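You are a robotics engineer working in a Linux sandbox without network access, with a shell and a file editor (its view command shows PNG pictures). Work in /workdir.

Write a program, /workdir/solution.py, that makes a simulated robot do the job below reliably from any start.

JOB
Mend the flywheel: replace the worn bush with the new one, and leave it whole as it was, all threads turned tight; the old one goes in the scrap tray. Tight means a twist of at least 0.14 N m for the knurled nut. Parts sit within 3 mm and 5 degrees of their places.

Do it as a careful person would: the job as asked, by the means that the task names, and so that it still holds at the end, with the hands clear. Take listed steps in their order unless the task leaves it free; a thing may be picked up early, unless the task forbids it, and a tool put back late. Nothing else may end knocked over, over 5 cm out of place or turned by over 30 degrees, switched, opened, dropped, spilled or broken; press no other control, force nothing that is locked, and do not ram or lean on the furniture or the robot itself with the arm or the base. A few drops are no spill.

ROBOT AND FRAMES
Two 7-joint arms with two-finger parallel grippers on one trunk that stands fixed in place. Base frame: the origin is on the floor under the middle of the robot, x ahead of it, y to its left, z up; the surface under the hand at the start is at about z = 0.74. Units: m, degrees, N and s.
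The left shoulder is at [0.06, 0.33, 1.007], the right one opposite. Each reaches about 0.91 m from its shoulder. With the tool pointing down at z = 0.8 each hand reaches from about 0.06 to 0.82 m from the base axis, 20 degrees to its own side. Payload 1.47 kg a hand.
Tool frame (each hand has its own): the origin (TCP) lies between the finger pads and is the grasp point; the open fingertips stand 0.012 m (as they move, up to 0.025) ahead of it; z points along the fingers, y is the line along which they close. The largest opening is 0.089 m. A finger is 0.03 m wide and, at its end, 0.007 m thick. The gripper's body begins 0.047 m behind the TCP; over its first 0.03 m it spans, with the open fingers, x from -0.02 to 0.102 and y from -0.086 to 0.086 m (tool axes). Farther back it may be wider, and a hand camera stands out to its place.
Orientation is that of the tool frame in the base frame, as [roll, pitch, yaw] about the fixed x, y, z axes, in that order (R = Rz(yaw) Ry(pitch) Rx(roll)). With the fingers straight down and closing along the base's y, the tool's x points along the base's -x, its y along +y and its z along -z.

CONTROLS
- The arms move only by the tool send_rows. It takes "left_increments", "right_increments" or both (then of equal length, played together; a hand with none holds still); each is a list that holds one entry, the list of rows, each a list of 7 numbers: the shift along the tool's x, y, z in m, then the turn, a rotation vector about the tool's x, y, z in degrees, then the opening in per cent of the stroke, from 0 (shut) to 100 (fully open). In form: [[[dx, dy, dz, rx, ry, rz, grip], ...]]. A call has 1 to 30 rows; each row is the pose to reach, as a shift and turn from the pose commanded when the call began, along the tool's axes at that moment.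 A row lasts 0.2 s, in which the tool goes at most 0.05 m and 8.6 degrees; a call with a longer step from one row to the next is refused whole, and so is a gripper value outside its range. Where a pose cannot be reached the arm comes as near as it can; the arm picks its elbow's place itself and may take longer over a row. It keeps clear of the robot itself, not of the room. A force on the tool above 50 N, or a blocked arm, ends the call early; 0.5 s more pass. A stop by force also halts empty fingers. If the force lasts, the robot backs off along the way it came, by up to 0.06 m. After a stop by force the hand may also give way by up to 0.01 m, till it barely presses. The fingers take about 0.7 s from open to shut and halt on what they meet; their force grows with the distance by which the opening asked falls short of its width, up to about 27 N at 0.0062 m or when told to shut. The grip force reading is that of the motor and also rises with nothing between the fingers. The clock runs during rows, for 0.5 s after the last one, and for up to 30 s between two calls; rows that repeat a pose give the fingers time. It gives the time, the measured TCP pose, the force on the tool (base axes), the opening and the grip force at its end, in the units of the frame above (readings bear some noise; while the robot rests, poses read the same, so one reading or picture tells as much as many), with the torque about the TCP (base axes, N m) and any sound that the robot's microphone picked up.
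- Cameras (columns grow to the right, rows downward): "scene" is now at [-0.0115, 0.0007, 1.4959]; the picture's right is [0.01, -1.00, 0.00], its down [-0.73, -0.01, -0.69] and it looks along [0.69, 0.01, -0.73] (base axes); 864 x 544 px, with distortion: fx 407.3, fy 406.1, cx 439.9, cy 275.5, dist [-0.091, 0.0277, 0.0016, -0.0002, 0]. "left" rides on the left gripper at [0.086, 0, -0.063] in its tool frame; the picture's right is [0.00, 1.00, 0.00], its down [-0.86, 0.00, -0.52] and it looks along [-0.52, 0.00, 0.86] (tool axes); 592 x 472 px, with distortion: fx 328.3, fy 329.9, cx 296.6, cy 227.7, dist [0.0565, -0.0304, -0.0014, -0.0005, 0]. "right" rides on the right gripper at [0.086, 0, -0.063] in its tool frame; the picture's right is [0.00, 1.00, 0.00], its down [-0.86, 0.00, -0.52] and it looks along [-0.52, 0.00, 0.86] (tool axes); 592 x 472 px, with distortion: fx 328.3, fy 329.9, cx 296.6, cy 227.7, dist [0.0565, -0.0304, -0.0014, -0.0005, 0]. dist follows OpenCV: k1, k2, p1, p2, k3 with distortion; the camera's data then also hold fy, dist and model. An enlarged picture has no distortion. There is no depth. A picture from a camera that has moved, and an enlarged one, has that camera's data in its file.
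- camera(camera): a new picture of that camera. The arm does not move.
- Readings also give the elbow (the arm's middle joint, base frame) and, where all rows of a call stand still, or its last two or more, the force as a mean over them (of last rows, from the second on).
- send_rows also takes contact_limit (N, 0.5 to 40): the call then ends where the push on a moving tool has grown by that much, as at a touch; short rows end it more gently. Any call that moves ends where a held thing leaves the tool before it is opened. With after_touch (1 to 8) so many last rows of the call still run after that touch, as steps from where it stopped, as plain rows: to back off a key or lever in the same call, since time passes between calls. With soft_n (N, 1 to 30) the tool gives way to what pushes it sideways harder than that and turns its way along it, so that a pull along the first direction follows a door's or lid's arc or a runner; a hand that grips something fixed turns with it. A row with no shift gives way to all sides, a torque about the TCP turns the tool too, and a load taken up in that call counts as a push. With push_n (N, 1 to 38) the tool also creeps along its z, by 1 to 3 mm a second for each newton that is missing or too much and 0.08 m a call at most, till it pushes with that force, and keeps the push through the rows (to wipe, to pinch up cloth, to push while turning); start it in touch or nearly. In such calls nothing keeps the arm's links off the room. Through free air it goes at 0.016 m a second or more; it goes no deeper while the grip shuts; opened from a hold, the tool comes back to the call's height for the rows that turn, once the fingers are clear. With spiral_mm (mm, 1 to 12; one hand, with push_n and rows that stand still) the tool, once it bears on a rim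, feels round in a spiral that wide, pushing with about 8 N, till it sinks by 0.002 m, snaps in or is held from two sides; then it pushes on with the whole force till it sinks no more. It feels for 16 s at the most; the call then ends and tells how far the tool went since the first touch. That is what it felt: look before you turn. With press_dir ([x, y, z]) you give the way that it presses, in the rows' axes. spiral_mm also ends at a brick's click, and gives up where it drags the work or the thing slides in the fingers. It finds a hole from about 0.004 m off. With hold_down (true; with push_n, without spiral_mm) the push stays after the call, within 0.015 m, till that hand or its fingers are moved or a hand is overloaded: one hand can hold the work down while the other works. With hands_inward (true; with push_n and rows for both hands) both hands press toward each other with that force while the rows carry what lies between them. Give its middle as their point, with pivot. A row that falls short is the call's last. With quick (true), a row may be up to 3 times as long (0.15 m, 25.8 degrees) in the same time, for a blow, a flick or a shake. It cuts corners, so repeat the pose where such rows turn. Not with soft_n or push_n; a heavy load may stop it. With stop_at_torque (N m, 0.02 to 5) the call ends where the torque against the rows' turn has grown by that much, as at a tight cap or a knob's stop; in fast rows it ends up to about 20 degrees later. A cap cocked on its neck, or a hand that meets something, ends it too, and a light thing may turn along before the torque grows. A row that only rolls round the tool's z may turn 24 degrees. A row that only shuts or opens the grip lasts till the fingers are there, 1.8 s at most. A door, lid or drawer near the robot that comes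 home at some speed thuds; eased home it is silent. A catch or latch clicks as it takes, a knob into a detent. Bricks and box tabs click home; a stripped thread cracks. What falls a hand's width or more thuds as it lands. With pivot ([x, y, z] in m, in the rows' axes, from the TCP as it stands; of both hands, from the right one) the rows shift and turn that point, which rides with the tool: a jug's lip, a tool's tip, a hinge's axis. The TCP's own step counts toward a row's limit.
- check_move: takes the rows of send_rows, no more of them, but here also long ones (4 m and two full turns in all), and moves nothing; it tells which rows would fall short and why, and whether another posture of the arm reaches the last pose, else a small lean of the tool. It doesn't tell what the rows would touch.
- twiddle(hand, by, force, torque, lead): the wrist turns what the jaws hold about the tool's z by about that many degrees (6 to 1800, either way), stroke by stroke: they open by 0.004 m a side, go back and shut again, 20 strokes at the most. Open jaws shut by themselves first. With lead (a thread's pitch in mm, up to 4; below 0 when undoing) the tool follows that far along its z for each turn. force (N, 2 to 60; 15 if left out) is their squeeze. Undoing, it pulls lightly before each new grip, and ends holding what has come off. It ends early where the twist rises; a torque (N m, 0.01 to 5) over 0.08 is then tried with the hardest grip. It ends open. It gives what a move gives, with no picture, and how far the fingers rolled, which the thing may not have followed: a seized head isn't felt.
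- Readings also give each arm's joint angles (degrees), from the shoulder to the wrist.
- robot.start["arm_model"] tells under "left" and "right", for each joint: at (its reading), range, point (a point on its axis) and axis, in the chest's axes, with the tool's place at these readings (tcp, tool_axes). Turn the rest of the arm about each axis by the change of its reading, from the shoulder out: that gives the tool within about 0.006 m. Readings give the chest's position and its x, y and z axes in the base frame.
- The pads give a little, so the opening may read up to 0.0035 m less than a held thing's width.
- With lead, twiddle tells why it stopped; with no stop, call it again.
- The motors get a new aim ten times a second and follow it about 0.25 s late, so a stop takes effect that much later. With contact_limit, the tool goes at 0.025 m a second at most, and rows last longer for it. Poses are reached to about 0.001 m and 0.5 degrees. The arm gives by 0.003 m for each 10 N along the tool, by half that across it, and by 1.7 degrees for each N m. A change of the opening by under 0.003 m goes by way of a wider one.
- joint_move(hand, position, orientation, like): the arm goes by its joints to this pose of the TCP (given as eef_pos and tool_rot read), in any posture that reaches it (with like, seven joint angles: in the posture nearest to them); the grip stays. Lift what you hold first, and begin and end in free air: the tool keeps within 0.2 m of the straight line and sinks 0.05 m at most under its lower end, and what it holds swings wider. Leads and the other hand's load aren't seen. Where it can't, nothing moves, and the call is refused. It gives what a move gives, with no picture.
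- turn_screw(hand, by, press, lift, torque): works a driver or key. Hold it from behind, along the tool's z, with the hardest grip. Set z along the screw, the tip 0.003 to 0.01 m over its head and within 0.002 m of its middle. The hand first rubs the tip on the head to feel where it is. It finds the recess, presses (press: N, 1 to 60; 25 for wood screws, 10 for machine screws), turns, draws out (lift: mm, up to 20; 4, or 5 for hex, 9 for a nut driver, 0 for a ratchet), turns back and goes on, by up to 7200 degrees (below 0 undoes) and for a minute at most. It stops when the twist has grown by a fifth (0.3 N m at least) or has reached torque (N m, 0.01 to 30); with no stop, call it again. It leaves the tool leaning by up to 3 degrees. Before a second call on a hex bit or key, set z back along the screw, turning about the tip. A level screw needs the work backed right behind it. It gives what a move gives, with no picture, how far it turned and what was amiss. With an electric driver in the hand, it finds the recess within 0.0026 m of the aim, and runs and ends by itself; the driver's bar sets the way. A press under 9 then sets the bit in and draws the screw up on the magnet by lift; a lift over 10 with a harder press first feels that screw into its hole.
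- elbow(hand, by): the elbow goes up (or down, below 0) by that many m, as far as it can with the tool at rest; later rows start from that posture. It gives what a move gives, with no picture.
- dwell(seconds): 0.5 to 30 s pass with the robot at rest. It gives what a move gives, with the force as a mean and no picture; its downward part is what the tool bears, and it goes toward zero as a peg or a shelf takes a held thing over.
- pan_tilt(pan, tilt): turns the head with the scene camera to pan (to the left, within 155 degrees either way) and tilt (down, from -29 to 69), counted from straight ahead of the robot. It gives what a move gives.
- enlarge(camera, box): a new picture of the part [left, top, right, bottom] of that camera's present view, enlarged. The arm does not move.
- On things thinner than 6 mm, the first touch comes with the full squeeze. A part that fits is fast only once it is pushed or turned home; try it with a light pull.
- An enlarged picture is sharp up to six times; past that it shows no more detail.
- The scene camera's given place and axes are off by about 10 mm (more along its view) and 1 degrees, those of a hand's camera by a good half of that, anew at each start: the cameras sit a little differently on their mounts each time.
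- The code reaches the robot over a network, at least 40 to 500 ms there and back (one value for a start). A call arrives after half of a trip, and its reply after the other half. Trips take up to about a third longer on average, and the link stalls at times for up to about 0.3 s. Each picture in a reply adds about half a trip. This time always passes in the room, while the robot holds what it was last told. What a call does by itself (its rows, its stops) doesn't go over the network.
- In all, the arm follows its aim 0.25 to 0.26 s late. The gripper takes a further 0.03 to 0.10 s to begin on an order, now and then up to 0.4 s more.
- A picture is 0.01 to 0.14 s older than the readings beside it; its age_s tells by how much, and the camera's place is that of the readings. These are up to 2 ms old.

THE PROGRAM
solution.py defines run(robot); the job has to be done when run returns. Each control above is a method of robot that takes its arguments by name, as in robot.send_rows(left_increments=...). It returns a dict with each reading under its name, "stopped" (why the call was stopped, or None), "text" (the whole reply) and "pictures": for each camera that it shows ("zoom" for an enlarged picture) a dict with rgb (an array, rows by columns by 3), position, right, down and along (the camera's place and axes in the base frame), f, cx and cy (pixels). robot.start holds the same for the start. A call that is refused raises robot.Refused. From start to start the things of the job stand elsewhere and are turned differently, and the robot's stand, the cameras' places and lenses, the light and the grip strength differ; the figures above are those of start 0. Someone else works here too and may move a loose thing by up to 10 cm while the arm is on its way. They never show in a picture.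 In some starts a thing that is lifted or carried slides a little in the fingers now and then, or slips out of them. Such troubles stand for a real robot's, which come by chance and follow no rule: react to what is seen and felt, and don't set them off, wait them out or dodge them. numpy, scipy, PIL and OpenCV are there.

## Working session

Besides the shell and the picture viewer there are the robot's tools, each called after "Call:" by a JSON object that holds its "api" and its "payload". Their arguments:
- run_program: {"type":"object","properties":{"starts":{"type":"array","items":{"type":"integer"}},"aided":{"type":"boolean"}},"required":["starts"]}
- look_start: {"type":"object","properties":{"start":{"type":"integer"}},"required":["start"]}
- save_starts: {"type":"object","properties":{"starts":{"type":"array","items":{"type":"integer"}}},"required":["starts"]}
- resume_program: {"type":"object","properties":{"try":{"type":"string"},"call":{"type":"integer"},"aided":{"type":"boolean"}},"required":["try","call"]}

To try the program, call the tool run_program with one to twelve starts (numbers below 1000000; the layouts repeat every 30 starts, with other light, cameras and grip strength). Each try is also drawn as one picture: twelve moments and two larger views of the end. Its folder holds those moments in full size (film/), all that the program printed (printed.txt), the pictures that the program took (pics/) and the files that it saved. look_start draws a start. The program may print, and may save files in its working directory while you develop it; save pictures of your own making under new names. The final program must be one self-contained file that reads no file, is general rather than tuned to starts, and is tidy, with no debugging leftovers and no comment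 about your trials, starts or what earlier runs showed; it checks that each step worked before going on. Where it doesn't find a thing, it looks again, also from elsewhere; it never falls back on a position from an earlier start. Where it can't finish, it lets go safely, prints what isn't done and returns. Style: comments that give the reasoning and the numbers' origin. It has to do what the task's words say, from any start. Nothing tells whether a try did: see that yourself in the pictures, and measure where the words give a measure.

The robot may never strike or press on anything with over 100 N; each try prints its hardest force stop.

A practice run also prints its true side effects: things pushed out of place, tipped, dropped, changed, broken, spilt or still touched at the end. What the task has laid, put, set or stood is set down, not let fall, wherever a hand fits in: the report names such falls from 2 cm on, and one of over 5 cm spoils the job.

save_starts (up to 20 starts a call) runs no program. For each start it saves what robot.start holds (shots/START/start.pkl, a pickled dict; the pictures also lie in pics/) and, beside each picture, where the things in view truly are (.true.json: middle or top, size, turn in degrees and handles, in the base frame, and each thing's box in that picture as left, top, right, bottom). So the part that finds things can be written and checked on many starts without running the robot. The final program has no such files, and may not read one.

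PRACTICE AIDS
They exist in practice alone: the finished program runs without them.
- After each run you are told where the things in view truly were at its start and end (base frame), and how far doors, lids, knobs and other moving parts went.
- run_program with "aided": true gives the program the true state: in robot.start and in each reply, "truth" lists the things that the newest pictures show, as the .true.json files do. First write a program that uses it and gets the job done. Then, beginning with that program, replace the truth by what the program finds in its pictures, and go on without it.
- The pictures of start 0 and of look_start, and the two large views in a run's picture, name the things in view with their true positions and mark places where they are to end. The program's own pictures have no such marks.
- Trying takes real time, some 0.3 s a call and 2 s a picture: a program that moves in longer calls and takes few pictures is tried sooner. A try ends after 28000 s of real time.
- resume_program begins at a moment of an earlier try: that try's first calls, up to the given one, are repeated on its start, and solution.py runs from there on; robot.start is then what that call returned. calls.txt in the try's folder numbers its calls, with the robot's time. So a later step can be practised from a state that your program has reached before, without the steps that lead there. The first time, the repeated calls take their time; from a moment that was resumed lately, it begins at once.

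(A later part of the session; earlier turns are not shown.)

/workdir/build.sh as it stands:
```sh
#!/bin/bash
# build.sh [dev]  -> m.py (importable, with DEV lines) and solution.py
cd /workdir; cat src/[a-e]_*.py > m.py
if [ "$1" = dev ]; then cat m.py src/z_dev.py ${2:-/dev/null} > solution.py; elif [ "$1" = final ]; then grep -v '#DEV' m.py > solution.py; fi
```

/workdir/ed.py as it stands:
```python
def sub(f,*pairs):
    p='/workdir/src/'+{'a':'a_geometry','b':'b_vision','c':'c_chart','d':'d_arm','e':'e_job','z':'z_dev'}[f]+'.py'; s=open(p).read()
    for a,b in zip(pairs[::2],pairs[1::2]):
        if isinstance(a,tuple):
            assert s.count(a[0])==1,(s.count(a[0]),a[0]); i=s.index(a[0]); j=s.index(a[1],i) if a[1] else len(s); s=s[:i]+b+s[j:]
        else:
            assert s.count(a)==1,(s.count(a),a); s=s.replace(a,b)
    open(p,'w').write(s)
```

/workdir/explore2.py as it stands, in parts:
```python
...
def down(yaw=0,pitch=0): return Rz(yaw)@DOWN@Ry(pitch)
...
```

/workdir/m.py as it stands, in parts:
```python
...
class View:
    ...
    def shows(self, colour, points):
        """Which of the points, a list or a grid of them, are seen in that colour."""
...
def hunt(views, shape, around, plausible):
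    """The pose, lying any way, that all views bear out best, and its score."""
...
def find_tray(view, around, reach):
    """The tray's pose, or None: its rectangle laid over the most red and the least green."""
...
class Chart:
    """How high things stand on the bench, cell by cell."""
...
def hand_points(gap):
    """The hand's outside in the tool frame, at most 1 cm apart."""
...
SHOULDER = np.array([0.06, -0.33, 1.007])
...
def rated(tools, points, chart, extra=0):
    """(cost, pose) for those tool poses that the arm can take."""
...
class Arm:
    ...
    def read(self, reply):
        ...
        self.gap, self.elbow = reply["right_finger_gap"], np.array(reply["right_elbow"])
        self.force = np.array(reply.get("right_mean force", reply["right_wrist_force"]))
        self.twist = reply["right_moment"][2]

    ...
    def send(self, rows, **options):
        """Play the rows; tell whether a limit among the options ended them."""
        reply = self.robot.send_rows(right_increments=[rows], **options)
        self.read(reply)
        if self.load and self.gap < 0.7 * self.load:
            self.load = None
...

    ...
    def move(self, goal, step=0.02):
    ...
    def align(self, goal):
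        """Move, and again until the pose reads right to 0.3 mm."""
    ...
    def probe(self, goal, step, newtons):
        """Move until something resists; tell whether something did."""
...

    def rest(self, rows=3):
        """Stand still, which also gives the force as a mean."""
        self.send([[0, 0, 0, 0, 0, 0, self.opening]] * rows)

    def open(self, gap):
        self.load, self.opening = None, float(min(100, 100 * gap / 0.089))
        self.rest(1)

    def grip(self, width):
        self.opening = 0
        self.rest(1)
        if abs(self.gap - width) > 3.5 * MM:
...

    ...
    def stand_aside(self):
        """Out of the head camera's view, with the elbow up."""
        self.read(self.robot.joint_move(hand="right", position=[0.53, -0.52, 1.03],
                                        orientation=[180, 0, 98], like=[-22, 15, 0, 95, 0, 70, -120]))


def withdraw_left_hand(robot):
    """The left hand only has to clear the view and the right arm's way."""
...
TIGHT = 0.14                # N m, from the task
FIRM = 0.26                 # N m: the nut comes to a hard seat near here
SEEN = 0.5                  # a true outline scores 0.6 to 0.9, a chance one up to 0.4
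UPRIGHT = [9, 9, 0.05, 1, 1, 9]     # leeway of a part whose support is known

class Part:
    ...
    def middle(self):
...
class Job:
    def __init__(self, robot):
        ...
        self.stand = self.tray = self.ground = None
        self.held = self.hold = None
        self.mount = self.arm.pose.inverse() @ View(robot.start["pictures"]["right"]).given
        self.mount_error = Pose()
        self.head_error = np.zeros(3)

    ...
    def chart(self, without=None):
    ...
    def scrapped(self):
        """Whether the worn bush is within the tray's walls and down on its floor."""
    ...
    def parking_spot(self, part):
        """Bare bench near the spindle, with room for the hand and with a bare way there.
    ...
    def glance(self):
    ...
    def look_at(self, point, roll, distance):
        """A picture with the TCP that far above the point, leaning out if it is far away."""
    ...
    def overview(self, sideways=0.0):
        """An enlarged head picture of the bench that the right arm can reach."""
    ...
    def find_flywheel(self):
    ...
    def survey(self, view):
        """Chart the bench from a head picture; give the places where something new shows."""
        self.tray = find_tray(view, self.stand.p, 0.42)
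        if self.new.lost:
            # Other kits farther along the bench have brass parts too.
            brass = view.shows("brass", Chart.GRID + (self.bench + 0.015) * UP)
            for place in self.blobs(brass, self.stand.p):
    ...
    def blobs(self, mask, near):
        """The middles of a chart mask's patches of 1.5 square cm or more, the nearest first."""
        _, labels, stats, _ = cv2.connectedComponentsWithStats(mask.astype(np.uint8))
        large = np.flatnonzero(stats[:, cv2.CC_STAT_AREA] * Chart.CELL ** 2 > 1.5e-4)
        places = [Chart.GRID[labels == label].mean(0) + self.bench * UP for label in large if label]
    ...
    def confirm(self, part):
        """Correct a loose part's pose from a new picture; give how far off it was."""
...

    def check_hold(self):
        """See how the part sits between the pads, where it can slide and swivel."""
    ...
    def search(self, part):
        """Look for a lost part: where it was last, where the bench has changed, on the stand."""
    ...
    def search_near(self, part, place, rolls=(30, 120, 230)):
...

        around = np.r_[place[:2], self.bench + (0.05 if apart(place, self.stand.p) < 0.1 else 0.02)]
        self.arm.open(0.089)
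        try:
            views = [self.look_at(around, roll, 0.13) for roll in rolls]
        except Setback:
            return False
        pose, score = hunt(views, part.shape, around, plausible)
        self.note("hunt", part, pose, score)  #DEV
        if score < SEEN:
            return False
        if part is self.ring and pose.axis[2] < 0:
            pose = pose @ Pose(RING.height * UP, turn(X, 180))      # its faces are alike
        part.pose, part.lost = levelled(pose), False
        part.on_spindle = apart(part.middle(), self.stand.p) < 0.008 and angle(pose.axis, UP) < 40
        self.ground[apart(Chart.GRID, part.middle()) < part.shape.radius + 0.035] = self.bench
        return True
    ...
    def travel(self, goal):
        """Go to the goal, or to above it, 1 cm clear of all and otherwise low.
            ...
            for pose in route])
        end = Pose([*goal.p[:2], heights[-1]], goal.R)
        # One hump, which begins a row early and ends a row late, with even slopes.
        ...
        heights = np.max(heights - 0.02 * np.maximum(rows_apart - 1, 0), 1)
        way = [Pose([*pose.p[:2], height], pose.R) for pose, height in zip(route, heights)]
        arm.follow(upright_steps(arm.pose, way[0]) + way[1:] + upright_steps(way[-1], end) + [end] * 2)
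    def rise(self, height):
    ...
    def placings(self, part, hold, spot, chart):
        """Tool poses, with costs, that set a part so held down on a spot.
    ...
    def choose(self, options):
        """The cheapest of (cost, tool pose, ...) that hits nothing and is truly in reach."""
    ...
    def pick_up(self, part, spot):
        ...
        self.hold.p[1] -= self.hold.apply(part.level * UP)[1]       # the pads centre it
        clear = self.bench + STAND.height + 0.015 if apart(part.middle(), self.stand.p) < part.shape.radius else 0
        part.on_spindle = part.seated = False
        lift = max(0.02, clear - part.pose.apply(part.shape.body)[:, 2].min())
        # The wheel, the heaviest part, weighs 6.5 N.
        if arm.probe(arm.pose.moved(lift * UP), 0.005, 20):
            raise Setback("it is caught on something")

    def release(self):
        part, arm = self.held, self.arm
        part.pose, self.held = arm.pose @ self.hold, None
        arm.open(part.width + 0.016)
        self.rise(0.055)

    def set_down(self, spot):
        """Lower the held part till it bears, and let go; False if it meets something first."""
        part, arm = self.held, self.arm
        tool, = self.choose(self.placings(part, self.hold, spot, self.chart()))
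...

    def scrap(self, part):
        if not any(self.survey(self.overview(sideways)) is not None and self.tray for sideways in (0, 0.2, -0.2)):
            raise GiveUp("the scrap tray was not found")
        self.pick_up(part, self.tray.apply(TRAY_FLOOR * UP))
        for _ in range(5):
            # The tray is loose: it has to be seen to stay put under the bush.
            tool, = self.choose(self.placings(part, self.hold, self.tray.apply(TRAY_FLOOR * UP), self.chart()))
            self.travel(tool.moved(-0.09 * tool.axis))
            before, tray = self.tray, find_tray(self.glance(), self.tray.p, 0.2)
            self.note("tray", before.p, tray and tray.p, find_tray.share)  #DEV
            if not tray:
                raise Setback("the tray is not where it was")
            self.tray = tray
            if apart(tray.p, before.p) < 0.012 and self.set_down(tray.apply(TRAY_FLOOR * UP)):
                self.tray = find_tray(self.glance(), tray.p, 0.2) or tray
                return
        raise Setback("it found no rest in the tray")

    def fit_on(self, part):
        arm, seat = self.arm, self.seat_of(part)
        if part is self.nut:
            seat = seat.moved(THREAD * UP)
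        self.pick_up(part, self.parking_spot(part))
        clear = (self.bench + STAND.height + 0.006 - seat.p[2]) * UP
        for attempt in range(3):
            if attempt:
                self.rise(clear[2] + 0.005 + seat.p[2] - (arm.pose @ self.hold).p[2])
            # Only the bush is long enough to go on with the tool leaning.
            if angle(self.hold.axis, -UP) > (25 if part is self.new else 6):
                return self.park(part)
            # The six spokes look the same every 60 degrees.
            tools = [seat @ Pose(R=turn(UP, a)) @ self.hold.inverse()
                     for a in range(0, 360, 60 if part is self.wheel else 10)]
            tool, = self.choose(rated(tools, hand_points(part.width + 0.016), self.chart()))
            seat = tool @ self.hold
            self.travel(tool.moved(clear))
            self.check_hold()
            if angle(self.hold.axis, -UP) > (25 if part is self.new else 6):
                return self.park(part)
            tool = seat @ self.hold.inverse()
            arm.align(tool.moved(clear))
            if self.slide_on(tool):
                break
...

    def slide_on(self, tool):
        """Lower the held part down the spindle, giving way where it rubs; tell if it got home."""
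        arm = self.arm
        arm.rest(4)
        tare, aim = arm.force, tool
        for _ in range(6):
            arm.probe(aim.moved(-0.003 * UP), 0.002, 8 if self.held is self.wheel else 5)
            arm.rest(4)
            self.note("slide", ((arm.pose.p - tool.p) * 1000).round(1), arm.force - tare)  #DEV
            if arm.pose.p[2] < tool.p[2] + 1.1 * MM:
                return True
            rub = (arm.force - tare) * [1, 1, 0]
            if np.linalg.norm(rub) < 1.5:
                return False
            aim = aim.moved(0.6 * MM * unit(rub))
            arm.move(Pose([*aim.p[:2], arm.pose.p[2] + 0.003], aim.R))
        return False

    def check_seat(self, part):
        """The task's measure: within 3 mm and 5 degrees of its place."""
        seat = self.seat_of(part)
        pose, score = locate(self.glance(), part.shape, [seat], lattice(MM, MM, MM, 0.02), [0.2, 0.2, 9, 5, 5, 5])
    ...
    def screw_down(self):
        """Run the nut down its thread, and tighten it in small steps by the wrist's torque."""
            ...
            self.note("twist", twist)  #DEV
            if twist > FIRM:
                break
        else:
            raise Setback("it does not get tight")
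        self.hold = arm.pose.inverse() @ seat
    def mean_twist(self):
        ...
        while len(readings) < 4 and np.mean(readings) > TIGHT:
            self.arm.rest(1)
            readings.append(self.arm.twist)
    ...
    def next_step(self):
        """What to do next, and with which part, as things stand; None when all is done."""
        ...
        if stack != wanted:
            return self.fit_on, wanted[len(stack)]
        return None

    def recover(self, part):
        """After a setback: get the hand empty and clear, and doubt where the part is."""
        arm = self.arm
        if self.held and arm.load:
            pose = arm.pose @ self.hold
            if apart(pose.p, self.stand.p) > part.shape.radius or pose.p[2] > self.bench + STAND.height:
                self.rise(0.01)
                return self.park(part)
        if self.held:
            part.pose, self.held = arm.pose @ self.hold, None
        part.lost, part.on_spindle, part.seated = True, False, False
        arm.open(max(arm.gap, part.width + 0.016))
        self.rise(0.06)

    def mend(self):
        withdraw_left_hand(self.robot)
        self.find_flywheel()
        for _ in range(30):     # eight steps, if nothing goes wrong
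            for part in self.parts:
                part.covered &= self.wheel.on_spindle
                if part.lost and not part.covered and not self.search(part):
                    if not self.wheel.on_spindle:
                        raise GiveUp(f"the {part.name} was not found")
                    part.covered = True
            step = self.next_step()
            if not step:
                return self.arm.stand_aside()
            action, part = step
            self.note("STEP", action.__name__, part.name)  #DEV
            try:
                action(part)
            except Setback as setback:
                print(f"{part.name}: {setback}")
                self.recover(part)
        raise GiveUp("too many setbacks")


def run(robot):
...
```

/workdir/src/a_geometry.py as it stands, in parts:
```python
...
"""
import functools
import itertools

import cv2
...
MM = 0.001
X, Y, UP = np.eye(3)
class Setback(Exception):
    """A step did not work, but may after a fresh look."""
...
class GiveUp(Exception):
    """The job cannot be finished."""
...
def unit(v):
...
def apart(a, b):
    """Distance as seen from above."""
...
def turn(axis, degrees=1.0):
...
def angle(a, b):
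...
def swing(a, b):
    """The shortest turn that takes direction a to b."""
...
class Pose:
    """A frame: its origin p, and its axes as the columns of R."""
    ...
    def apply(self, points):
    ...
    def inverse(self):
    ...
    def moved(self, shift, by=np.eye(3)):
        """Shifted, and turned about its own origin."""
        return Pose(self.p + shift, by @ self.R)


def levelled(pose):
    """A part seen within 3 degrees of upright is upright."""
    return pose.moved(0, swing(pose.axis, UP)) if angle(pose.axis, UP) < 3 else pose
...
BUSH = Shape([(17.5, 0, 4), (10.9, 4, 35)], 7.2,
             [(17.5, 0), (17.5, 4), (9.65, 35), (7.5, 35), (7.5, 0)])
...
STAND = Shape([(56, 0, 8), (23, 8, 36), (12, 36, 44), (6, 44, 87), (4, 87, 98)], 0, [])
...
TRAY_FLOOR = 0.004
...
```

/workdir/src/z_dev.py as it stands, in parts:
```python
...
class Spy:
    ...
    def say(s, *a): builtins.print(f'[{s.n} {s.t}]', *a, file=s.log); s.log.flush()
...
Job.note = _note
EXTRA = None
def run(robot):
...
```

```bash
cd /workdir; cat src/b_vision.py
```

```text
# -------------------------------------------------------------------- vision

def fingertip(gap):
    """How far the fingertips stand ahead of the TCP; they swing on an arc."""
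    return np.interp(gap / MM, [20, 36, 44, 55, 70, 89], [25, 24.4, 23.8, 21.9, 18.7, 12.4]) * MM


def sample(image, pixels):
    pixels = pixels.astype(np.float32)
    return cv2.remap(image, pixels[..., 0], pixels[..., 1], cv2.INTER_LINEAR)


def edge_field(rgb, blur):
    """Per pixel, an edge's energy times cos and sin of twice its angle, and the energy.

    Shiny parts may be lighter or darker than what is behind them, so only an
    edge's direction counts, not its sign. The root evens out the grain.
    """
    image = cv2.GaussianBlur(np.sqrt(rgb.astype(np.float32) + 4), (0, 0), blur)
    gx, gy = (cv2.Sobel(image, -1, *way) * (blur / 8) for way in ((1, 0), (0, 1)))
    return np.dstack([(gx * gx - gy * gy).sum(2), (2 * gx * gy).sum(2), (gx * gx + gy * gy).sum(2)])


GRAIN = 0.25 ** 2       # edges of less energy than this are the camera's grain


def doubled(normals):
    nx, ny = normals.T
    return np.c_[nx * nx - ny * ny, 2 * nx * ny]


def agreement(field, normals):
    """1 on a clear edge with the expected normal, 0 on none, -1 on one across it."""
    return np.sum(field[..., :2] * doubled(normals), -1) / (field[..., 2] + GRAIN)


class View:
    """A picture with its camera and, for the hand camera, the fingers in front of it."""

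    def __init__(self, picture, mount_error=Pose(), tool=None, gap=None):
        self.rgb, self.tool, self.gap = picture["rgb"], tool, gap
        axes = np.column_stack([picture[k] for k in ("right", "down", "along")])
        self.given = Pose(picture["position"], axes)
        self.camera = self.given @ mount_error
        self.focal = np.array([picture["f"], picture.get("fy", picture["f"])])
        self.centre = np.array([picture["cx"], picture["cy"]])
        self.distortion = picture.get("dist", np.zeros(5))
        self.size = np.array(self.rgb.shape[1::-1])
        self.fields = {}

    def colours(self):
        """Masks of the bench's green, the tray's red and the new bush's brass.

        They go by the logs of red and of blue over green, which shadows leave alone.
        The bench is the least red thing in view and even to 0.01; the leaflet, which
        comes next, is 0.2 off. The tray's red is near 1, the brass's blue near -1.
        """
        logs = np.log(cv2.GaussianBlur(self.rgb.astype(np.float32), (0, 0), 1.2) + 8)
        red, blue = logs[..., 0] - logs[..., 1], logs[..., 2] - logs[..., 1]
        bench = red < np.percentile(red, 30)
        masks = {"green": np.hypot(red - np.median(red[bench]), blue - np.median(blue[bench])) < 0.09,
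                 "red": (red > 0.55) & (blue > -0.4),
                 "brass": (blue < -0.6) & (red < 0.5)}
        return {name: mask.astype(np.float32) for name, mask in masks.items()}

    def shows(self, colour, points):
        """Which of the points, a list or a grid of them, are seen in that colour."""
        shown = sample(self.colours[colour], self.project(points)).reshape(points.shape[:-1])
        return (shown > 0.5) & self.sees(points)

    def project(self, points):
        q = self.camera.inverse().apply(points)
        depth = np.maximum(q[..., 2], MM)
        x, y = q[..., 0] / depth, q[..., 1] / depth
        k1, k2, p1, p2, _ = self.distortion
        r2 = np.minimum(x * x + y * y, 2)
        radial = 1 + k1 * r2 + k2 * r2 * r2
        return self.centre + self.focal * np.stack(
            [x * radial + 2 * p1 * x * y + p2 * (r2 + 2 * x * x),
             y * radial + 2 * p2 * x * y + p1 * (r2 + 2 * y * y)], -1)

    def scale(self, point):
        """Pixels per metre at that point."""
        return self.focal[0] / max((point - self.camera.p) @ self.camera.axis, 0.05)

    def sees(self, points):
        pixels = self.project(points)
        seen = np.all((pixels > 2) & (pixels < self.size - 3), -1)
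        if self.tool is not None:
            # Each finger hides what lies behind two boxes: its pad and its knuckle.
            start = self.tool.inverse().apply(points)
            sight = self.tool.inverse().apply(self.camera.p) - start + 1e-9
            face, tip = self.gap / 2, fingertip(self.gap)
            boxes = np.array([[[-0.016, face - 0.3 * MM, -0.1], [0.016, face + 0.009, tip + MM]],
                              [[-0.017, face + MM, -0.1], [0.017, face + 0.03, tip - 0.035]]])
            for corners in (*boxes, *(boxes * [1, -1, 1])):
                a, b = ((corner - start) / sight for corner in corners)
                seen &= np.maximum(np.minimum(a, b).max(-1), 0) > np.maximum(a, b).min(-1)
        return seen

    def field(self, blur):
        blur = max(1.0, round(2 * blur) / 2)
        if blur not in self.fields:
            self.fields[blur] = edge_field(self.rgb, blur)
        return self.fields[blur]

    def outline(self, shape, pose, with_rim=True):
        """The shape's edge points in view, and their normals in the picture."""
        points, tangents = shape.outline(pose.inverse().apply(self.camera.p), with_rim)
        seen = self.sees(pose.apply(points))
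        self.label = shape.label[seen]  #DEV
        points, ahead = pose.apply(points[seen]), pose.apply((points + 0.1 * MM * tangents)[seen])
        return points, unit(self.project(ahead) - self.project(points))[:, ::-1] * [1, -1]

    def scores(self, shape, pose, shifts=np.zeros((1, 3)), blur=0.6 * MM):
        """For each shift, about the share of the outline that lies on edges."""
        points, normals = self.outline(shape, pose)
        if len(points) < 20:
            return np.zeros(len(shifts))
        field = self.field(blur * self.scale(pose.p))
        return agreement(sample(field, self.project(points + shifts[:, None])), normals).mean(1)

    def match(self, shape, pose, reach):
        """Pair each outline point with the best edge within reach along its normal.

        Gives the points, and a function that tells for such points how far off
        their edges they are, in weighted pixels. The wheel's rim is too vague for this.
        """
        points, normals = self.outline(shape, pose, with_rim=False)
        if not len(points):
            return points, lambda moved: np.zeros(0)
        scale, pixels = self.scale(points.mean(0)), self.project(points)
        span = max(2.0, reach * scale)
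        steps = np.linspace(-span, span, 21)
        field = sample(self.field(0.3 * MM * scale), pixels + steps[:, None, None] * normals)
        slope = np.sqrt(np.maximum(field[..., 2] + np.sum(field[..., :2] * doubled(normals), -1), 0))
        before, here, after = slope[:-2], slope[1:-1], slope[2:]
        trust = (((here > before) & (here >= after)) * np.exp(-(steps[1:-1, None] / span) ** 2)
                 * np.maximum(agreement(field, normals)[1:-1], 0))
        best = (trust * np.sqrt(here)).argmax(0), np.arange(len(points))
        # A parabola through the three samples puts the edge between them.
        between = (before - after)[best] / np.minimum(2 * (before - 2 * here + after)[best], -1e-9)
        found = pixels + (steps[best[0] + 1] + np.clip(between, -1, 1) * span / 10)[:, None] * normals
        weight = np.sqrt(trust[best]) / max(1.0, 0.3 * MM * scale)
        self.off, self.trust = np.sum((found - pixels) * normals, 1) / scale, trust[best]  #DEV
        return points, lambda moved: np.sum((self.project(moved) - found) * normals, 1) * weight


def settle(misfit, x, leeway, tolerance=0.5):
    """One Gauss-Newton step on misfit(x), with x expected within its leeway of zero.

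    Misfits over the tolerance count less and less: they are glints and shadows.
    """
    r = misfit(x)
    J = np.column_stack([(misfit(x + 0.05 * e) - r) / 0.05 for e in np.eye(len(x))])
    pull, step = np.asarray(leeway, float) ** -2, np.zeros(len(x))
    for _ in range(10):
        weighted = J.T / (tolerance ** 2 + (r + J @ step) ** 2)
        step = -np.linalg.solve(weighted @ J + np.diag(pull), weighted @ r + pull * x)
    return x + step


def fit(views, shape, guess, leeway, axes=np.eye(3), reaches=(2, 1.2, 0.8)):
    """Draw a pose onto the edges, and give it with its score.

    leeway: how far it may shift (mm) along and turn (degrees) about the axes.
    """
    def pose_at(x):
        return guess.moved(axes @ x[:3] * MM, turn(axes @ x[3:]))

    def misfit(x):
        change = pose_at(x) @ undo
        return np.concatenate([off(change.apply(points)) for points, off in pairs])

    x = np.zeros(6)
    for reach in reaches:
        pairs = [view.match(shape, pose_at(x), reach * MM) for view in views]
        undo = pose_at(x).inverse()
        x = settle(misfit, x, leeway)
    return pose_at(x), np.mean([view.scores(shape, pose_at(x))[0] for view in views])


def best_of(results):
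    return max(results, key=lambda result: result[1])


def locate(view, shape, guesses, shifts, leeway, blur=0.8 * MM, axes=np.eye(3)):
    """Try each guess at each shift, and fit the best three of them."""
    tried = []
    for guess in guesses:
        scores = view.scores(shape, guess, shifts, blur)
        tried.append((guess.moved(shifts[scores.argmax()]), scores.max()))
    tried.sort(key=lambda result: -result[1])
    return best_of(fit([view], shape, guess, leeway, axes) for guess, _ in tried[:3])


def spins(shape, pose):
    """The pose in every turn about its axis that looks different."""
    return [pose @ Pose(R=turn(UP, a)) for a in (range(-30, 30, 5) if shape.spoked else [0])]


def calibrate(views, seen_at, bench):
    """Find the hand camera's mount error and the flywheel's pose, so that all views agree.

    seen_at: where each view by itself shows the flywheel. The unknowns are the
    mount's shift (mm) and turn, the spindle's x and y, and the spokes' heading.
    """
    first = Pose([*seen_at[-1].p[:2], bench], turn(UP, heading(seen_at[-1].R[:, 0])))

    def unpack(x):
        return Pose(x[:3] * MM, turn(x[3:6])), first.moved(np.r_[x[6:8], 0] * MM, turn(UP, x[8]))

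    def misfit(x):
        mount_error, flywheel = unpack(x)
        offs = []
        for view, pose, (points, off) in zip(views, seen_at, pairs):
            view.camera = view.given @ mount_error
            offs.append(off((flywheel @ pose.inverse()).apply(points)))
        return np.concatenate(offs)

    x = np.zeros(9)
    for _ in range(3):
        pairs = [view.match(FLYWHEEL, pose, MM) for view, pose in zip(views, seen_at)]
        for tolerance in (5, 0.5):
            x = settle(misfit, x, [20] * 3 + [2] * 3 + [30, 30, 10], tolerance)
        misfit(x)
        seen_at = [unpack(x)[1]] * len(views)
    calibrate.x = x  #DEV
    return unpack(x)


def hunches(view, shape, around):
    """Poses, lying any way, that would explain the edges within 0.12 m of a point.

    The picture is redrawn true to scale on planes across the line of sight, and
    the outline for each direction of the part's axis is slid over them.
    """
    cell, eye = 1.25 * MM, view.camera.p
    distance = np.linalg.norm(around - eye)
    facing = swing(UP, unit(around - eye))
    half = int(np.hypot(shape.radius, shape.height / 2) * 1.15 / cell)
    side = 2 * (96 + half) + 1
    grid = lattice(cell, side // 2 * cell, side // 2 * cell, 0).reshape(side, side, 3)
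    planes = []
    for share in (0.85, 0.95, 1.05, 1.17):
        points = Pose(eye + share * (around - eye), facing).apply(grid)
        field = edge_field(sample(cv2.blur(view.rgb, (3, 3)), view.project(points)), 1.0)
        field = field[..., :2] / (field[..., 2:] + GRAIN) * view.sees(points)[..., None]
        planes.append((points[half:, half:], field))
    # Axis directions about 14 degrees apart, on a sunflower spiral. A wheel can
    # only lie about flat, on either face.
    count = 200
    ways = [Pose(R=turn(UP, 137.5 * k) @ turn(Y, np.degrees(np.arccos(1 - 2 * k / count))))
            for k in range(count + 1)]
    if shape.spoked:
        ways = [spin for way in ways if abs(way.axis[2]) > 0.75 for spin in spins(shape, way)[::2]]
    found = []
    for way in ways:
        centred = way.moved(-way.R @ shape.middle)
        local = Pose(R=facing.T) @ centred
        points, tangents = shape.outline(local.inverse().apply(-distance * UP), True)
        at, ahead = (q[:, :2] * distance / (distance + q[:, 2:])
                     for q in (local.apply(points), local.apply(points + MM * tangents)))
        template = np.zeros((2 * half + 1, 2 * half + 1, 2), np.float32)
        np.add.at(template, tuple(np.clip(np.round(at / cell), -half, half).astype(int).T + half),
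                  doubled(unit(ahead - at) * [1, -1]) / len(at))
        for places, field in planes:
            _, score, _, (column, row) = cv2.minMaxLoc(cv2.matchTemplate(field, template, cv2.TM_CCORR))
            found.append((centred.moved(places[row, column]), score))
    # Only the best few at any one place, so that a look-alike can't crowd out the rest.
    kept = []
    for pose, _ in sorted(found, key=lambda result: -result[1]):
        sight = unit(pose.apply(shape.middle) - eye)
        if len(kept) < 40 and sum(angle(sight, other) < 3 for _, other in kept) < 8:
            kept.append((pose, sight))
    return kept


def hunt(views, shape, around, plausible):
    """The pose, lying any way, that all views bear out best, and its score."""
    tried = []
    for view in views:
        for pose, sight in hunches(view, shape, around):
            shifts = np.arange(-0.03, 0.03, 1.5 * MM)[:, None] * sight
            scores = sum(other.scores(shape, pose, shifts, 1.2 * MM) for other in views)
            tried.append((pose.moved(shifts[scores.argmax()]), scores.max()))
    tried = sorted((t for t in tried if plausible(t[0])), key=lambda result: -result[1])
    fits = [fit(views, shape, pose, [10] * 3 + [20] * 3, reaches=(4, 3, 2, 1.5, 1, 0.8))
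            for pose, _ in tried[:12]]
    return best_of([result for result in fits if plausible(result[0])] + [(None, 0)])


def find_tray(view, around, reach):
    """The tray's pose, or None: its rectangle laid over the most red and the least green."""
    cell, half = 2.5 * MM, 30
    side = 2 * round(reach / cell) + 1
    # At half its height the near wall's foot and the far wall's rim stand out alike.
    grid = (around + lattice(cell, reach, reach, 0)).reshape(side, side, 3)
    red, green = (view.shows(colour, grid + TRAY[2] / 2 * UP) for colour in ("red", "green"))
    votes = red.astype(np.float32) - green
    patch = lattice(cell, half * cell, half * cell, 0).reshape(2 * half + 1, -1, 3)
    found = []
    for yaw in range(0, 180, 5):
        inside = np.all(np.abs(patch @ turn(UP, yaw)) <= TRAY / 2 + 3 * MM, -1)
        _, share, _, (column, row) = cv2.minMaxLoc(cv2.filter2D(votes, -1, inside / inside.sum()))
        found.append((Pose(grid[row, column], turn(UP, yaw)), share))
    pose, share = best_of(found)
    find_tray.share = share  #DEV
    return pose if share > 0.25 else None
```

```bash
cd /workdir; cat > /tmp/e1.py <<'EOF'
from ed import sub
sub('a', 'import functools\nimport itertools\n', 'import contextlib\nimport functools\n')
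sub('d',
'''        reply = self.robot.send_rows(right_increments=[rows], **options)
        self.read(reply)
''','''        reply = self.robot.send_rows(right_increments=[rows], **options)
        self.read(reply)
''',
'''    def rest(self, rows=3):
        """Stand still, which also gives the force as a mean."""
        self.send([[0, 0, 0, 0, 0, 0, self.opening]] * rows)
''','''    def rest(self, **options):
        self.send([[0, 0, 0, 0, 0, 0, self.opening]], **options)
''',
'''100 * gap / 0.089))
        self.rest(1)''','''100 * gap / 0.089))
        self.rest()''',
'''        self.opening = 0
        self.rest(1)''','''        self.opening = 0
        self.rest()''',
'''        self.force = np.array(reply.get("right_mean force", reply["right_wrist_force"]))
''','''        self.force = np.array(reply.get("right_mean force", reply["right_wrist_force"]))  #DEV
''',
'''        """Out of the head camera's view, with the elbow up."""
''','''        """Out of the head camera's view, with the elbow up."""
        if self.pose.p[2] < 0.98:
            # A move by the joints may sag by 5 cm. Higher up, the reach is shorter.
            inward = unit((SHOULDER - self.pose.p) * [1, 1, 0])
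            self.move(self.pose.moved((0.98 - self.pose.p[2]) * (UP + 0.3 * inward)))
''')
sub('e',
'''        self.tray = find_tray(view, self.stand.p, 0.42)
''','''        tray = find_tray(view, self.stand.p, 0.42)
        if tray and not (self.tray and apart(tray.p, self.tray.p) < 0.03):
            self.tray = tray
''',
'''        self.held = self.hold = None
''','''        self.held = self.hold = None
        self.inspected = False
''',
('        around = np.r_[place[:2], self.bench + (0.05 if', '        if part is self.ring and pose.axis[2] < 0:'),
'''        around = np.r_[place[:2], self.bench + (0.05 if apart(place, self.stand.p) < 0.1 else 0.02)]
        self.arm.open(0.089)
        for _ in range(2):
            try:
                views = [self.look_at(around, roll, 0.13) for roll in rolls]
            except Setback:
                return False
            pose, score = hunt(views, part.shape, around, plausible)
            self.note("hunt", part, pose, score)  #DEV
            if score < SEEN - 0.1 or apart(pose.p, around) < 0.04:
                break
            around = pose.apply(part.shape.middle)      # so far aside, some views have missed it
        if score < SEEN:
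            return False
''',
('        clear = self.bench + STAND.height + 0.015 if apart', '    def release(self):'),
'''        part.on_spindle = part.seated = False
        self.lift()

    def lift(self):
        """Lift the held part off its support, and off the spindle if it is on that."""
        part, arm = self.held, self.arm
        pose, height = arm.pose @ self.hold, 0.02
        if apart(pose.p, self.stand.p) < part.shape.radius:
            height = max(height, self.bench + STAND.height + 0.015 - pose.apply(part.shape.body)[:, 2].min())
        top = arm.pose.p[2] + height
        # The wheel, by far the heaviest part, weighs 6.5 N.
        if all(arm.probe(arm.pose.at_height(top), 0.005, 16 if part is self.wheel else 8) for _ in range(3)):
            raise Setback("it is caught on something")

''',
('    def set_down(self, spot):', '    def scrap(self, part):'),
'''    def carry_over(self, spot, height):
        """Bring the held part above a spot; give the tool pose that sets it down."""
        tool, = self.choose(self.placings(self.held, self.hold, spot, self.chart()))
        self.travel(tool.moved(height * UP))
        return tool

    def set_down(self, tool, level):
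        """Lower the held part till it bears, and let go; False if it meets something first."""
        part, arm = self.held, self.arm
        if arm.probe(tool.moved(0.01 * UP), 0.004, 4):
            self.rise(0.02)
            return False
        if not arm.probe(tool.moved(-0.012 * UP), 0.0012, 6 if part is self.wheel else 3):
            raise Setback("nothing bore it")
        self.note("down", (arm.pose.p - tool.p).round(4), arm.force)  #DEV
        self.release()
        part.pose = Pose([*part.middle()[:2], level], swing(part.pose.axis, UP) @ part.pose.R)
        self.confirm(part)
        return True

    def park(self, part):
        if not self.held:
            self.pick_up(part, self.parking_spot(part))
        for _ in range(4):
            spot = self.parking_spot(part)
            tool = self.carry_over(spot, 0.03)
            # The new bush or the tray may have been put there meanwhile.
            view, there = self.glance(), apart(Chart.GRID, spot) < part.shape.radius + 0.025
            taken = sum(view.shows(colour, Chart.GRID[there][None] + (self.bench + 0.004) * UP).sum()
                        for colour in (["red"] if part is self.new else ["red", "brass"]))
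            self.note("taken", taken * Chart.CELL ** 2 * 1e4)  #DEV
            if taken * Chart.CELL ** 2 < PATCH and self.set_down(tool, self.bench):
                return
            self.ground[there] = self.bench + BUSH.height
        raise Setback("there is no bare bench to park it on")

''',
('            # The tray is loose: it has to be seen', '    def fit_on(self, part):'),
'''            # The tray is loose: it has to be seen to stay put under the bush.
            self.carry_over(self.tray.apply(TRAY_FLOOR * UP), 0.08)
            if self.confirm_tray(self.glance()) < 0.012:
                floor = self.tray.apply(TRAY_FLOOR * UP)
                if self.set_down(self.carry_over(floor, 0.04), floor[2]):
                    return
        raise Setback("it found no rest in the tray")

    def inspect(self, part):
        """See at the end that the worn bush and the tray are still where they were."""
        self.arm.open(0.089)
        self.confirm_tray(self.look_at(part.middle(), 30, 0.1))
        self.confirm(part)
        self.inspected = self.scrapped()

''',
'''        if not any(self.survey(self.overview(sideways)) is not None and self.tray for sideways in (0, 0.2, -0.2)):
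            raise GiveUp("the scrap tray was not found")
''','''        # With the wheel off, the head camera sees behind the stand too.
        for sideways in (0, 0.2, -0.2):
            self.survey(self.overview(sideways))
            if self.tray:
                break
        else:
            raise GiveUp("the scrap tray was not found")
''',
'''    def check_hold(self):''','''    def confirm_tray(self, view):
        """The same for the tray."""
        before, self.tray = self.tray, find_tray(view, self.tray.p, 0.2)
        self.note("tray", before.p, self.tray and self.tray.p, find_tray.share)  #DEV
        if not self.tray:
            raise Setback("the tray is not where it was")
        return apart(self.tray.p, before.p)

    def check_hold(self):''',
'''        """The middles of a chart mask's patches of 1.5 square cm or more, the nearest first."""''',
'''        """The middles of a chart mask's patches, the nearest first."""''',
'Chart.CELL ** 2 > 1.5e-4)','Chart.CELL ** 2 > PATCH)',
'UPRIGHT = [9, 9, 0.05','PATCH = 1.5e-4              # square m: a sixth of the smallest part; less is a speck\nUPRIGHT = [9, 9, 0.05',
('        clear = (self.bench + STAND.height + 0.006', '        if part is self.nut:\n            self.screw_down()'),
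'''        clear = (self.bench + STAND.height + 0.006 - seat.p[2]) * UP
        # Only the bush is long enough to go on with the tool leaning. Any other
        # part that is held aslant is set down, to be gripped anew.
        most = 25 if part is self.new else 6
        if angle(self.hold.axis, -UP) > most:
            return self.park(part)
        # The six spokes look the same every 60 degrees.
        tools = [seat @ Pose(R=turn(UP, a)) @ self.hold.inverse()
                 for a in range(0, 360, 60 if part is self.wheel else 10)]
        tool, = self.choose(rated(tools, hand_points(part.width + 0.016), self.chart()))
        seat = tool @ self.hold
        self.travel(tool.moved(clear))
        self.check_hold()
        if angle(self.hold.axis, -UP) > most:
            return self.park(part)
        tool = seat @ self.hold.inverse()
        arm.align(tool.moved(clear))
        self.slide_on(tool)
''',
('    def slide_on(self, tool):','    def check_seat(self, part):'),
'''    def slide_on(self, tool):
        """Lower the held part down the spindle.

        At each touch the hand gives way, which centres the part a little. Where
        that gains nothing, it bears on a shoulder and has to feel round.
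        """
        arm, spirals = self.arm, 0
        # On top of the spindle's tip the nut is only 2 mm above the thread's start.
        home = tool.p[2] + 1.1 * MM
        while arm.pose.p[2] > home:
            before = arm.pose.p[2]
            arm.probe(Pose([*arm.pose.p[:2], tool.p[2] - 0.003], tool.R), 0.002, 8 if self.held is self.wheel else 5)
            self.note("slide", ((arm.pose.p - tool.p) * 1000).round(1))  #DEV
            if arm.pose.p[2] > max(home, before - MM):
                if spirals == 2:
                    raise Setback("it would not go down the spindle")
                arm.rest(push_n=10, spiral_mm=4)
                spirals += 1
                self.note("spiral", ((arm.pose.p - tool.p) * 1000).round(1), arm.force)  #DEV

''',
'''            if twist > FIRM:
                break
        else:
            raise Setback''','''            if twist > FIRM:
                break
        if twist < (TIGHT + FIRM) / 2:
            raise Setback''',
'self.arm.rest(1)','self.arm.rest()',
('            return self.fit_on, wanted[len(stack)]\n', None),
'''            return self.fit_on, wanted[len(stack)]
        return None if self.inspected else (self.inspect, self.worn)

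    def let_go(self):
        """Lower what is held till it bears, open the fingers and draw them back."""
        arm = self.arm
        if arm.load:
            with contextlib.suppress(Setback):
                arm.probe(arm.pose.at_height(self.bench), 0.002, 5)
        if self.held:
            self.held.pose, self.held = arm.pose @ self.hold, None
        arm.open(arm.gap + 0.016 if arm.load else arm.gap)
        with contextlib.suppress(Setback):
            self.rise(0.06)

    def recover(self, part, setback):
        """Get the hand empty and clear, and doubt where the part is."""
        print(f"{part.name}: {setback}")
        if self.held and self.arm.load:
            with contextlib.suppress(Setback):
                self.lift()
                return self.park(part)
        elif isinstance(setback, NoRoom) and self.wheel.on_spindle and not part.on_spindle:
            part.covered = True
        self.let_go()
        part.lost, part.on_spindle, part.seated = True, False, False

    def mend(self):
        withdraw_left_hand(self.robot)
        self.find_flywheel()
        for _ in range(30):     # nine steps, if nothing goes wrong
            for part in self.parts:
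                part.covered &= self.wheel.on_spindle
                if part.lost and not part.covered and not self.search(part):
                    if not self.wheel.on_spindle:
                        raise GiveUp(f"the {part.name} was not found")
                    part.covered = True
            step = self.next_step()
            if not step:
                return
            action, part = step
            self.note("STEP", action.__name__, part.name)  #DEV
            try:
                action(part)
            except (Setback, self.robot.Refused) as setback:
                self.recover(part, setback)
        raise GiveUp("too many setbacks")

    def undone(self):
        missing = [f"the {part.name} is not in its seat" for part in self.parts[1:] if not part.seated]
        return missing + ([] if self.scrapped() else ["the worn bush is not in the scrap tray"])


def run(robot):
    job = Job(robot)
    try:
        job.mend()
    except (GiveUp, Setback, robot.Refused) as reason:
        print(f"Stopped: {reason}.")
        job.let_go()
    with contextlib.suppress(Setback, robot.Refused):
        job.arm.stand_aside()
    print("Not done: " + "; ".join(job.undone()) + "." if job.undone() else "The flywheel is mended.")
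''')
sub('a','''        return Pose(self.p + shift, by @ self.R)
''','''        return Pose(self.p + shift, by @ self.R)

    def at_height(self, z):
        return Pose([*self.p[:2], z], self.R)
''')
sub('e','end = Pose([*goal.p[:2], heights[-1]], goal.R)','end = goal.at_height(heights[-1])',
'way = [Pose([*pose.p[:2], height], pose.R) for','way = [pose.at_height(height) for')
sub('z',('EXTRA = None',None),'''EXTRA = None; SETUP = None
_run = run
def run(robot):
    global print
    spy = Spy(robot); t0 = time.process_time()
    def print(*a): builtins.print(*a); spy.say('PRINT', *a)
    try:
        if SETUP: SETUP(spy)
        if EXTRA: EXTRA(Job(spy))
        else: _run(spy)
        spy.say('DONE cpu', round(time.process_time() - t0))
    except BaseException as e:
        spy.say('FAIL', traceback.format_exc()); builtins.print('FAIL', repr(e))
''')
EOF
PYTHONPATH=. python /tmp/e1.py && ./build.sh dev && python -c "import m" && ls runs/021_start1 | head -30; du -sh runs
```

```text
calls.txt
film
film.png
log.txt
pics
printed.txt
snap004.pkl
snap006.pkl
snap008.pkl
snap010.pkl
snap012.pkl
snap014.pkl
snap016.pkl
snap020.pkl
snap022.pkl
snap024.pkl
snap026.pkl
snap028.pkl
snap030.pkl
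snap032.pkl
snap095.pkl
snap109.pkl
snap123.pkl
snap126.pkl
snap136.pkl
snap143.pkl
snap144.pkl
snap149.pkl
snap153.pkl
snap160.pkl
1.5G	runs
```

Call:
{"api": "run_program", "payload": {"starts": [0,9,13,29,4,8], "aided": true}}

```text
start 0: the program ran to its end; ended at 1359 s after 635 calls; force stops 0; side effects: none; picture: runs/022_start0/film.png
truly, at the start (base frame, m): new bush middle [0.648, 0.122, 0.757], turned 49.0 degrees; spoked wheel middle [0.667, -0.003, 0.804], turned -90.0 degrees; clutch ring middle [0.667, -0.003, 0.824], turned -90.0 degrees; knurled nut middle [0.667, -0.003, 0.836], turned -90.0 degrees; form slice middle [0.569, 0.377, 0.75], turned -94.0 degrees; finial middle [0.677, 0.292, 0.751], turned -90.0 degrees; form slice middle [0.674, 0.377, 0.75], turned -87.0 degrees; form slice middle [0.564, 0.497, 0.75], turned -85.0 degrees
truly, at the end (base frame, m): new bush middle [0.667, -0.003, 0.802], turned 29.0 degrees; spoked wheel middle [0.667, -0.004, 0.804], turned -90.0 degrees; clutch ring middle [0.667, -0.003, 0.824], turned -50.0 degrees; knurled nut middle [0.667, -0.003, 0.836], turned -136.0 degrees; worn bush middle [0.766, 0.002, 0.761], turned -165.0 degrees; form slice middle [0.564, 0.497, 0.75], turned -85.0 degrees
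knurled nut: it slipped out of the fingers
knurled nut: it slipped out of the fingers
wheel: it slipped out of the fingers
worn bush: it is not where it was expected
worn bush: it is not where it was expected
worn bush: it is not where it was expected
worn bush: it is not where it was expected
worn bush: it is not where it was expected
worn bush: it is not where it was expected
worn bush: it is not where it was expected
worn bush: it is not where it was expected
worn bush: it is not where it was expected
worn bush: it is not where it was expected
worn bush: it is not where it was expected
worn bush: it is not where it was expected
worn bush: it is not where it was expected
worn bush: it is not where it was expected
worn bush: it is not where it was expected
worn bush: it is not where it was expected
worn bush: it is not where it was expected
worn bush: it is not where it was expected
worn bush: it is not where it was expected
worn bush: it is not where it was expected
worn bush: it is not where it was expected
Stopped: too many setbacks.
Not done: the worn bush is not in the scrap tray.

start 9: the program ran to its end; ended at 562 s after 273 calls; force stops 0; side effects: none; picture: runs/022_start9/film.png
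truly, at the start (base frame, m): new bush middle [0.611, 0.123, 0.757], turned 101.0 degrees; spoked wheel middle [0.667, -0.003, 0.804], turned -90.0 degrees; clutch ring middle [0.667, -0.003, 0.824], turned -90.0 degrees; knurled nut middle [0.667, -0.003, 0.836], turned -90.0 degrees; scrap top [0.708, 0.193, 0.744], turned -67.0 degrees; form slice middle [0.569, 0.377, 0.75], turned -94.0 degrees; finial middle [0.677, 0.292, 0.751], turned -90.0 degrees; scrap tray middle [0.708, 0.193, 0.751], turned -67.0 degrees; form slice middle [0.674, 0.377, 0.75], turned -87.0 degrees; form slice middle [0.564, 0.497, 0.75], turned -85.0 degrees
truly, at the end (base frame, m): new bush middle [0.667, -0.003, 0.802], turned 30.0 degrees; spoked wheel middle [0.666, -0.003, 0.804], turned -90.0 degrees; clutch ring middle [0.667, -0.002, 0.824], turned -80.0 degrees; knurled nut middle [0.667, -0.003, 0.836], turned -95.0 degrees; worn bush middle [0.705, 0.189, 0.761], turned -149.0 degrees; scrap top [0.708, 0.193, 0.744], turned -67.0 degrees; form slice middle [0.564, 0.497, 0.75], turned -85.0 degrees
The flywheel is mended.

start 13: the program ran to its end; ended at 789 s after 339 calls; force stops 0; side effects: none; picture: runs/022_start13/film.png
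truly, at the start (base frame, m): new bush middle [0.727, -0.095, 0.757], turned 18.0 degrees; spoked wheel middle [0.667, -0.153, 0.804], turned -90.0 degrees; clutch ring middle [0.667, -0.153, 0.824], turned -90.0 degrees; knurled nut middle [0.667, -0.153, 0.836], turned -90.0 degrees; scrap top [0.649, 0.032, 0.744], turned 154.0 degrees; form slice middle [0.569, 0.227, 0.75], turned -94.0 degrees; scrap tray middle [0.649, 0.032, 0.751], turned 154.0 degrees
truly, at the end (base frame, m): new bush middle [0.667, -0.153, 0.802], turned 146.0 degrees; spoked wheel middle [0.667, -0.153, 0.804], turned -90.0 degrees; clutch ring middle [0.668, -0.153, 0.824], turned -90.0 degrees; knurled nut middle [0.667, -0.153, 0.836], turned -86.0 degrees; worn bush middle [0.649, 0.03, 0.761], turned -165.0 degrees; scrap top [0.649, 0.032, 0.744], turned 154.0 degrees
new bush: it is not where it was expected
new bush: it is not seen in its seat
The flywheel is mended.

start 29: the program ran to its end; ended at 582 s after 283 calls; force stops 0; side effects: none; picture: runs/022_start29/film.png
truly, at the start (base frame, m): new bush middle [0.582, 0.03, 0.757], turned 121.0 degrees; spoked wheel middle [0.717, -0.103, 0.804], turned -90.0 degrees; clutch ring middle [0.717, -0.103, 0.824], turned -90.0 degrees; knurled nut middle [0.717, -0.103, 0.836], turned -90.0 degrees; scrap top [0.591, -0.11, 0.744], turned 54.0 degrees; form slice middle [0.619, 0.277, 0.75], turned -94.0 degrees; scrap tray middle [0.591, -0.11, 0.751], turned 54.0 degrees
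truly, at the end (base frame, m): new bush middle [0.717, -0.103, 0.802], turned 30.0 degrees; spoked wheel middle [0.716, -0.103, 0.804], turned -90.0 degrees; clutch ring middle [0.717, -0.103, 0.824], turned -91.0 degrees; knurled nut middle [0.717, -0.103, 0.836], turned -61.0 degrees; worn bush middle [0.595, -0.11, 0.761], turned -90.0 degrees; scrap top [0.591, -0.11, 0.744], turned 54.0 degrees
wheel: it is not where it was expected
The flywheel is mended.

start 4: the program ran to its end; ended at 588 s after 304 calls; force stops 0; side effects: none; picture: runs/022_start4/film.png
truly, at the start (base frame, m): new bush middle [0.547, -0.236, 0.757], turned -179.0 degrees; spoked wheel middle [0.667, -0.203, 0.804], turned -90.0 degrees; clutch ring middle [0.667, -0.203, 0.824], turned -90.0 degrees; knurled nut middle [0.667, -0.203, 0.836], turned -90.0 degrees; scrap top [0.614, -0.016, 0.744], turned -159.0 degrees; scrap tray middle [0.614, -0.016, 0.751], turned -159.0 degrees; form slice middle [0.569, 0.177, 0.75], turned -94.0 degrees; finial middle [0.677, 0.092, 0.751], turned -90.0 degrees; form slice middle [0.674, 0.177, 0.75], turned -87.0 degrees
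truly, at the end (base frame, m): new bush middle [0.667, -0.203, 0.802], turned 120.0 degrees; spoked wheel middle [0.666, -0.202, 0.804], turned -90.0 degrees; clutch ring middle [0.667, -0.203, 0.824], turned -71.0 degrees; knurled nut middle [0.667, -0.203, 0.836], turned -100.0 degrees; worn bush middle [0.618, -0.018, 0.761], turned -121.0 degrees; scrap top [0.614, -0.016, 0.744], turned -159.0 degrees
wheel: it is not where it was expected
The flywheel is mended.

start 8: the program ran to its end; ended at 1082 s after 489 calls; force stops 1, the hardest at 63 N; side effects: none; picture: runs/022_start8/film.png
truly, at the start (base frame, m): new bush middle [0.506, -0.18, 0.757], turned 37.0 degrees; spoked wheel middle [0.617, -0.103, 0.804], turned -90.0 degrees; clutch ring middle [0.617, -0.103, 0.824], turned -90.0 degrees; knurled nut middle [0.617, -0.103, 0.836], turned -90.0 degrees; scrap top [0.584, 0.082, 0.744], turned 4.0 degrees; form slice middle [0.519, 0.277, 0.75], turned -94.0 degrees; scrap tray middle [0.584, 0.082, 0.751], turned 4.0 degrees
truly, at the end (base frame, m): new bush middle [0.617, -0.103, 0.802], turned -16.0 degrees; spoked wheel middle [0.616, -0.102, 0.804], turned -90.0 degrees; clutch ring middle [0.617, -0.103, 0.824], turned -61.0 degrees; knurled nut middle [0.617, -0.103, 0.836], turned 69.0 degrees; worn bush middle [0.586, 0.08, 0.761], turned -49.0 degrees; scrap top [0.584, 0.082, 0.744], turned 4.0 degrees; form slice middle [0.514, 0.397, 0.75], turned -85.0 degrees
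knurled nut: it slipped out of the fingers
worn bush: it slipped out of the fingers
wheel: it is not seen in its seat
wheel: it is not seen in its seat
wheel: stopped in row 13 (right hand): the force on the tool passed its limit at 63 N (the readings are from after the stop); the commanded pose is now the measured one
The flywheel is mended.
```

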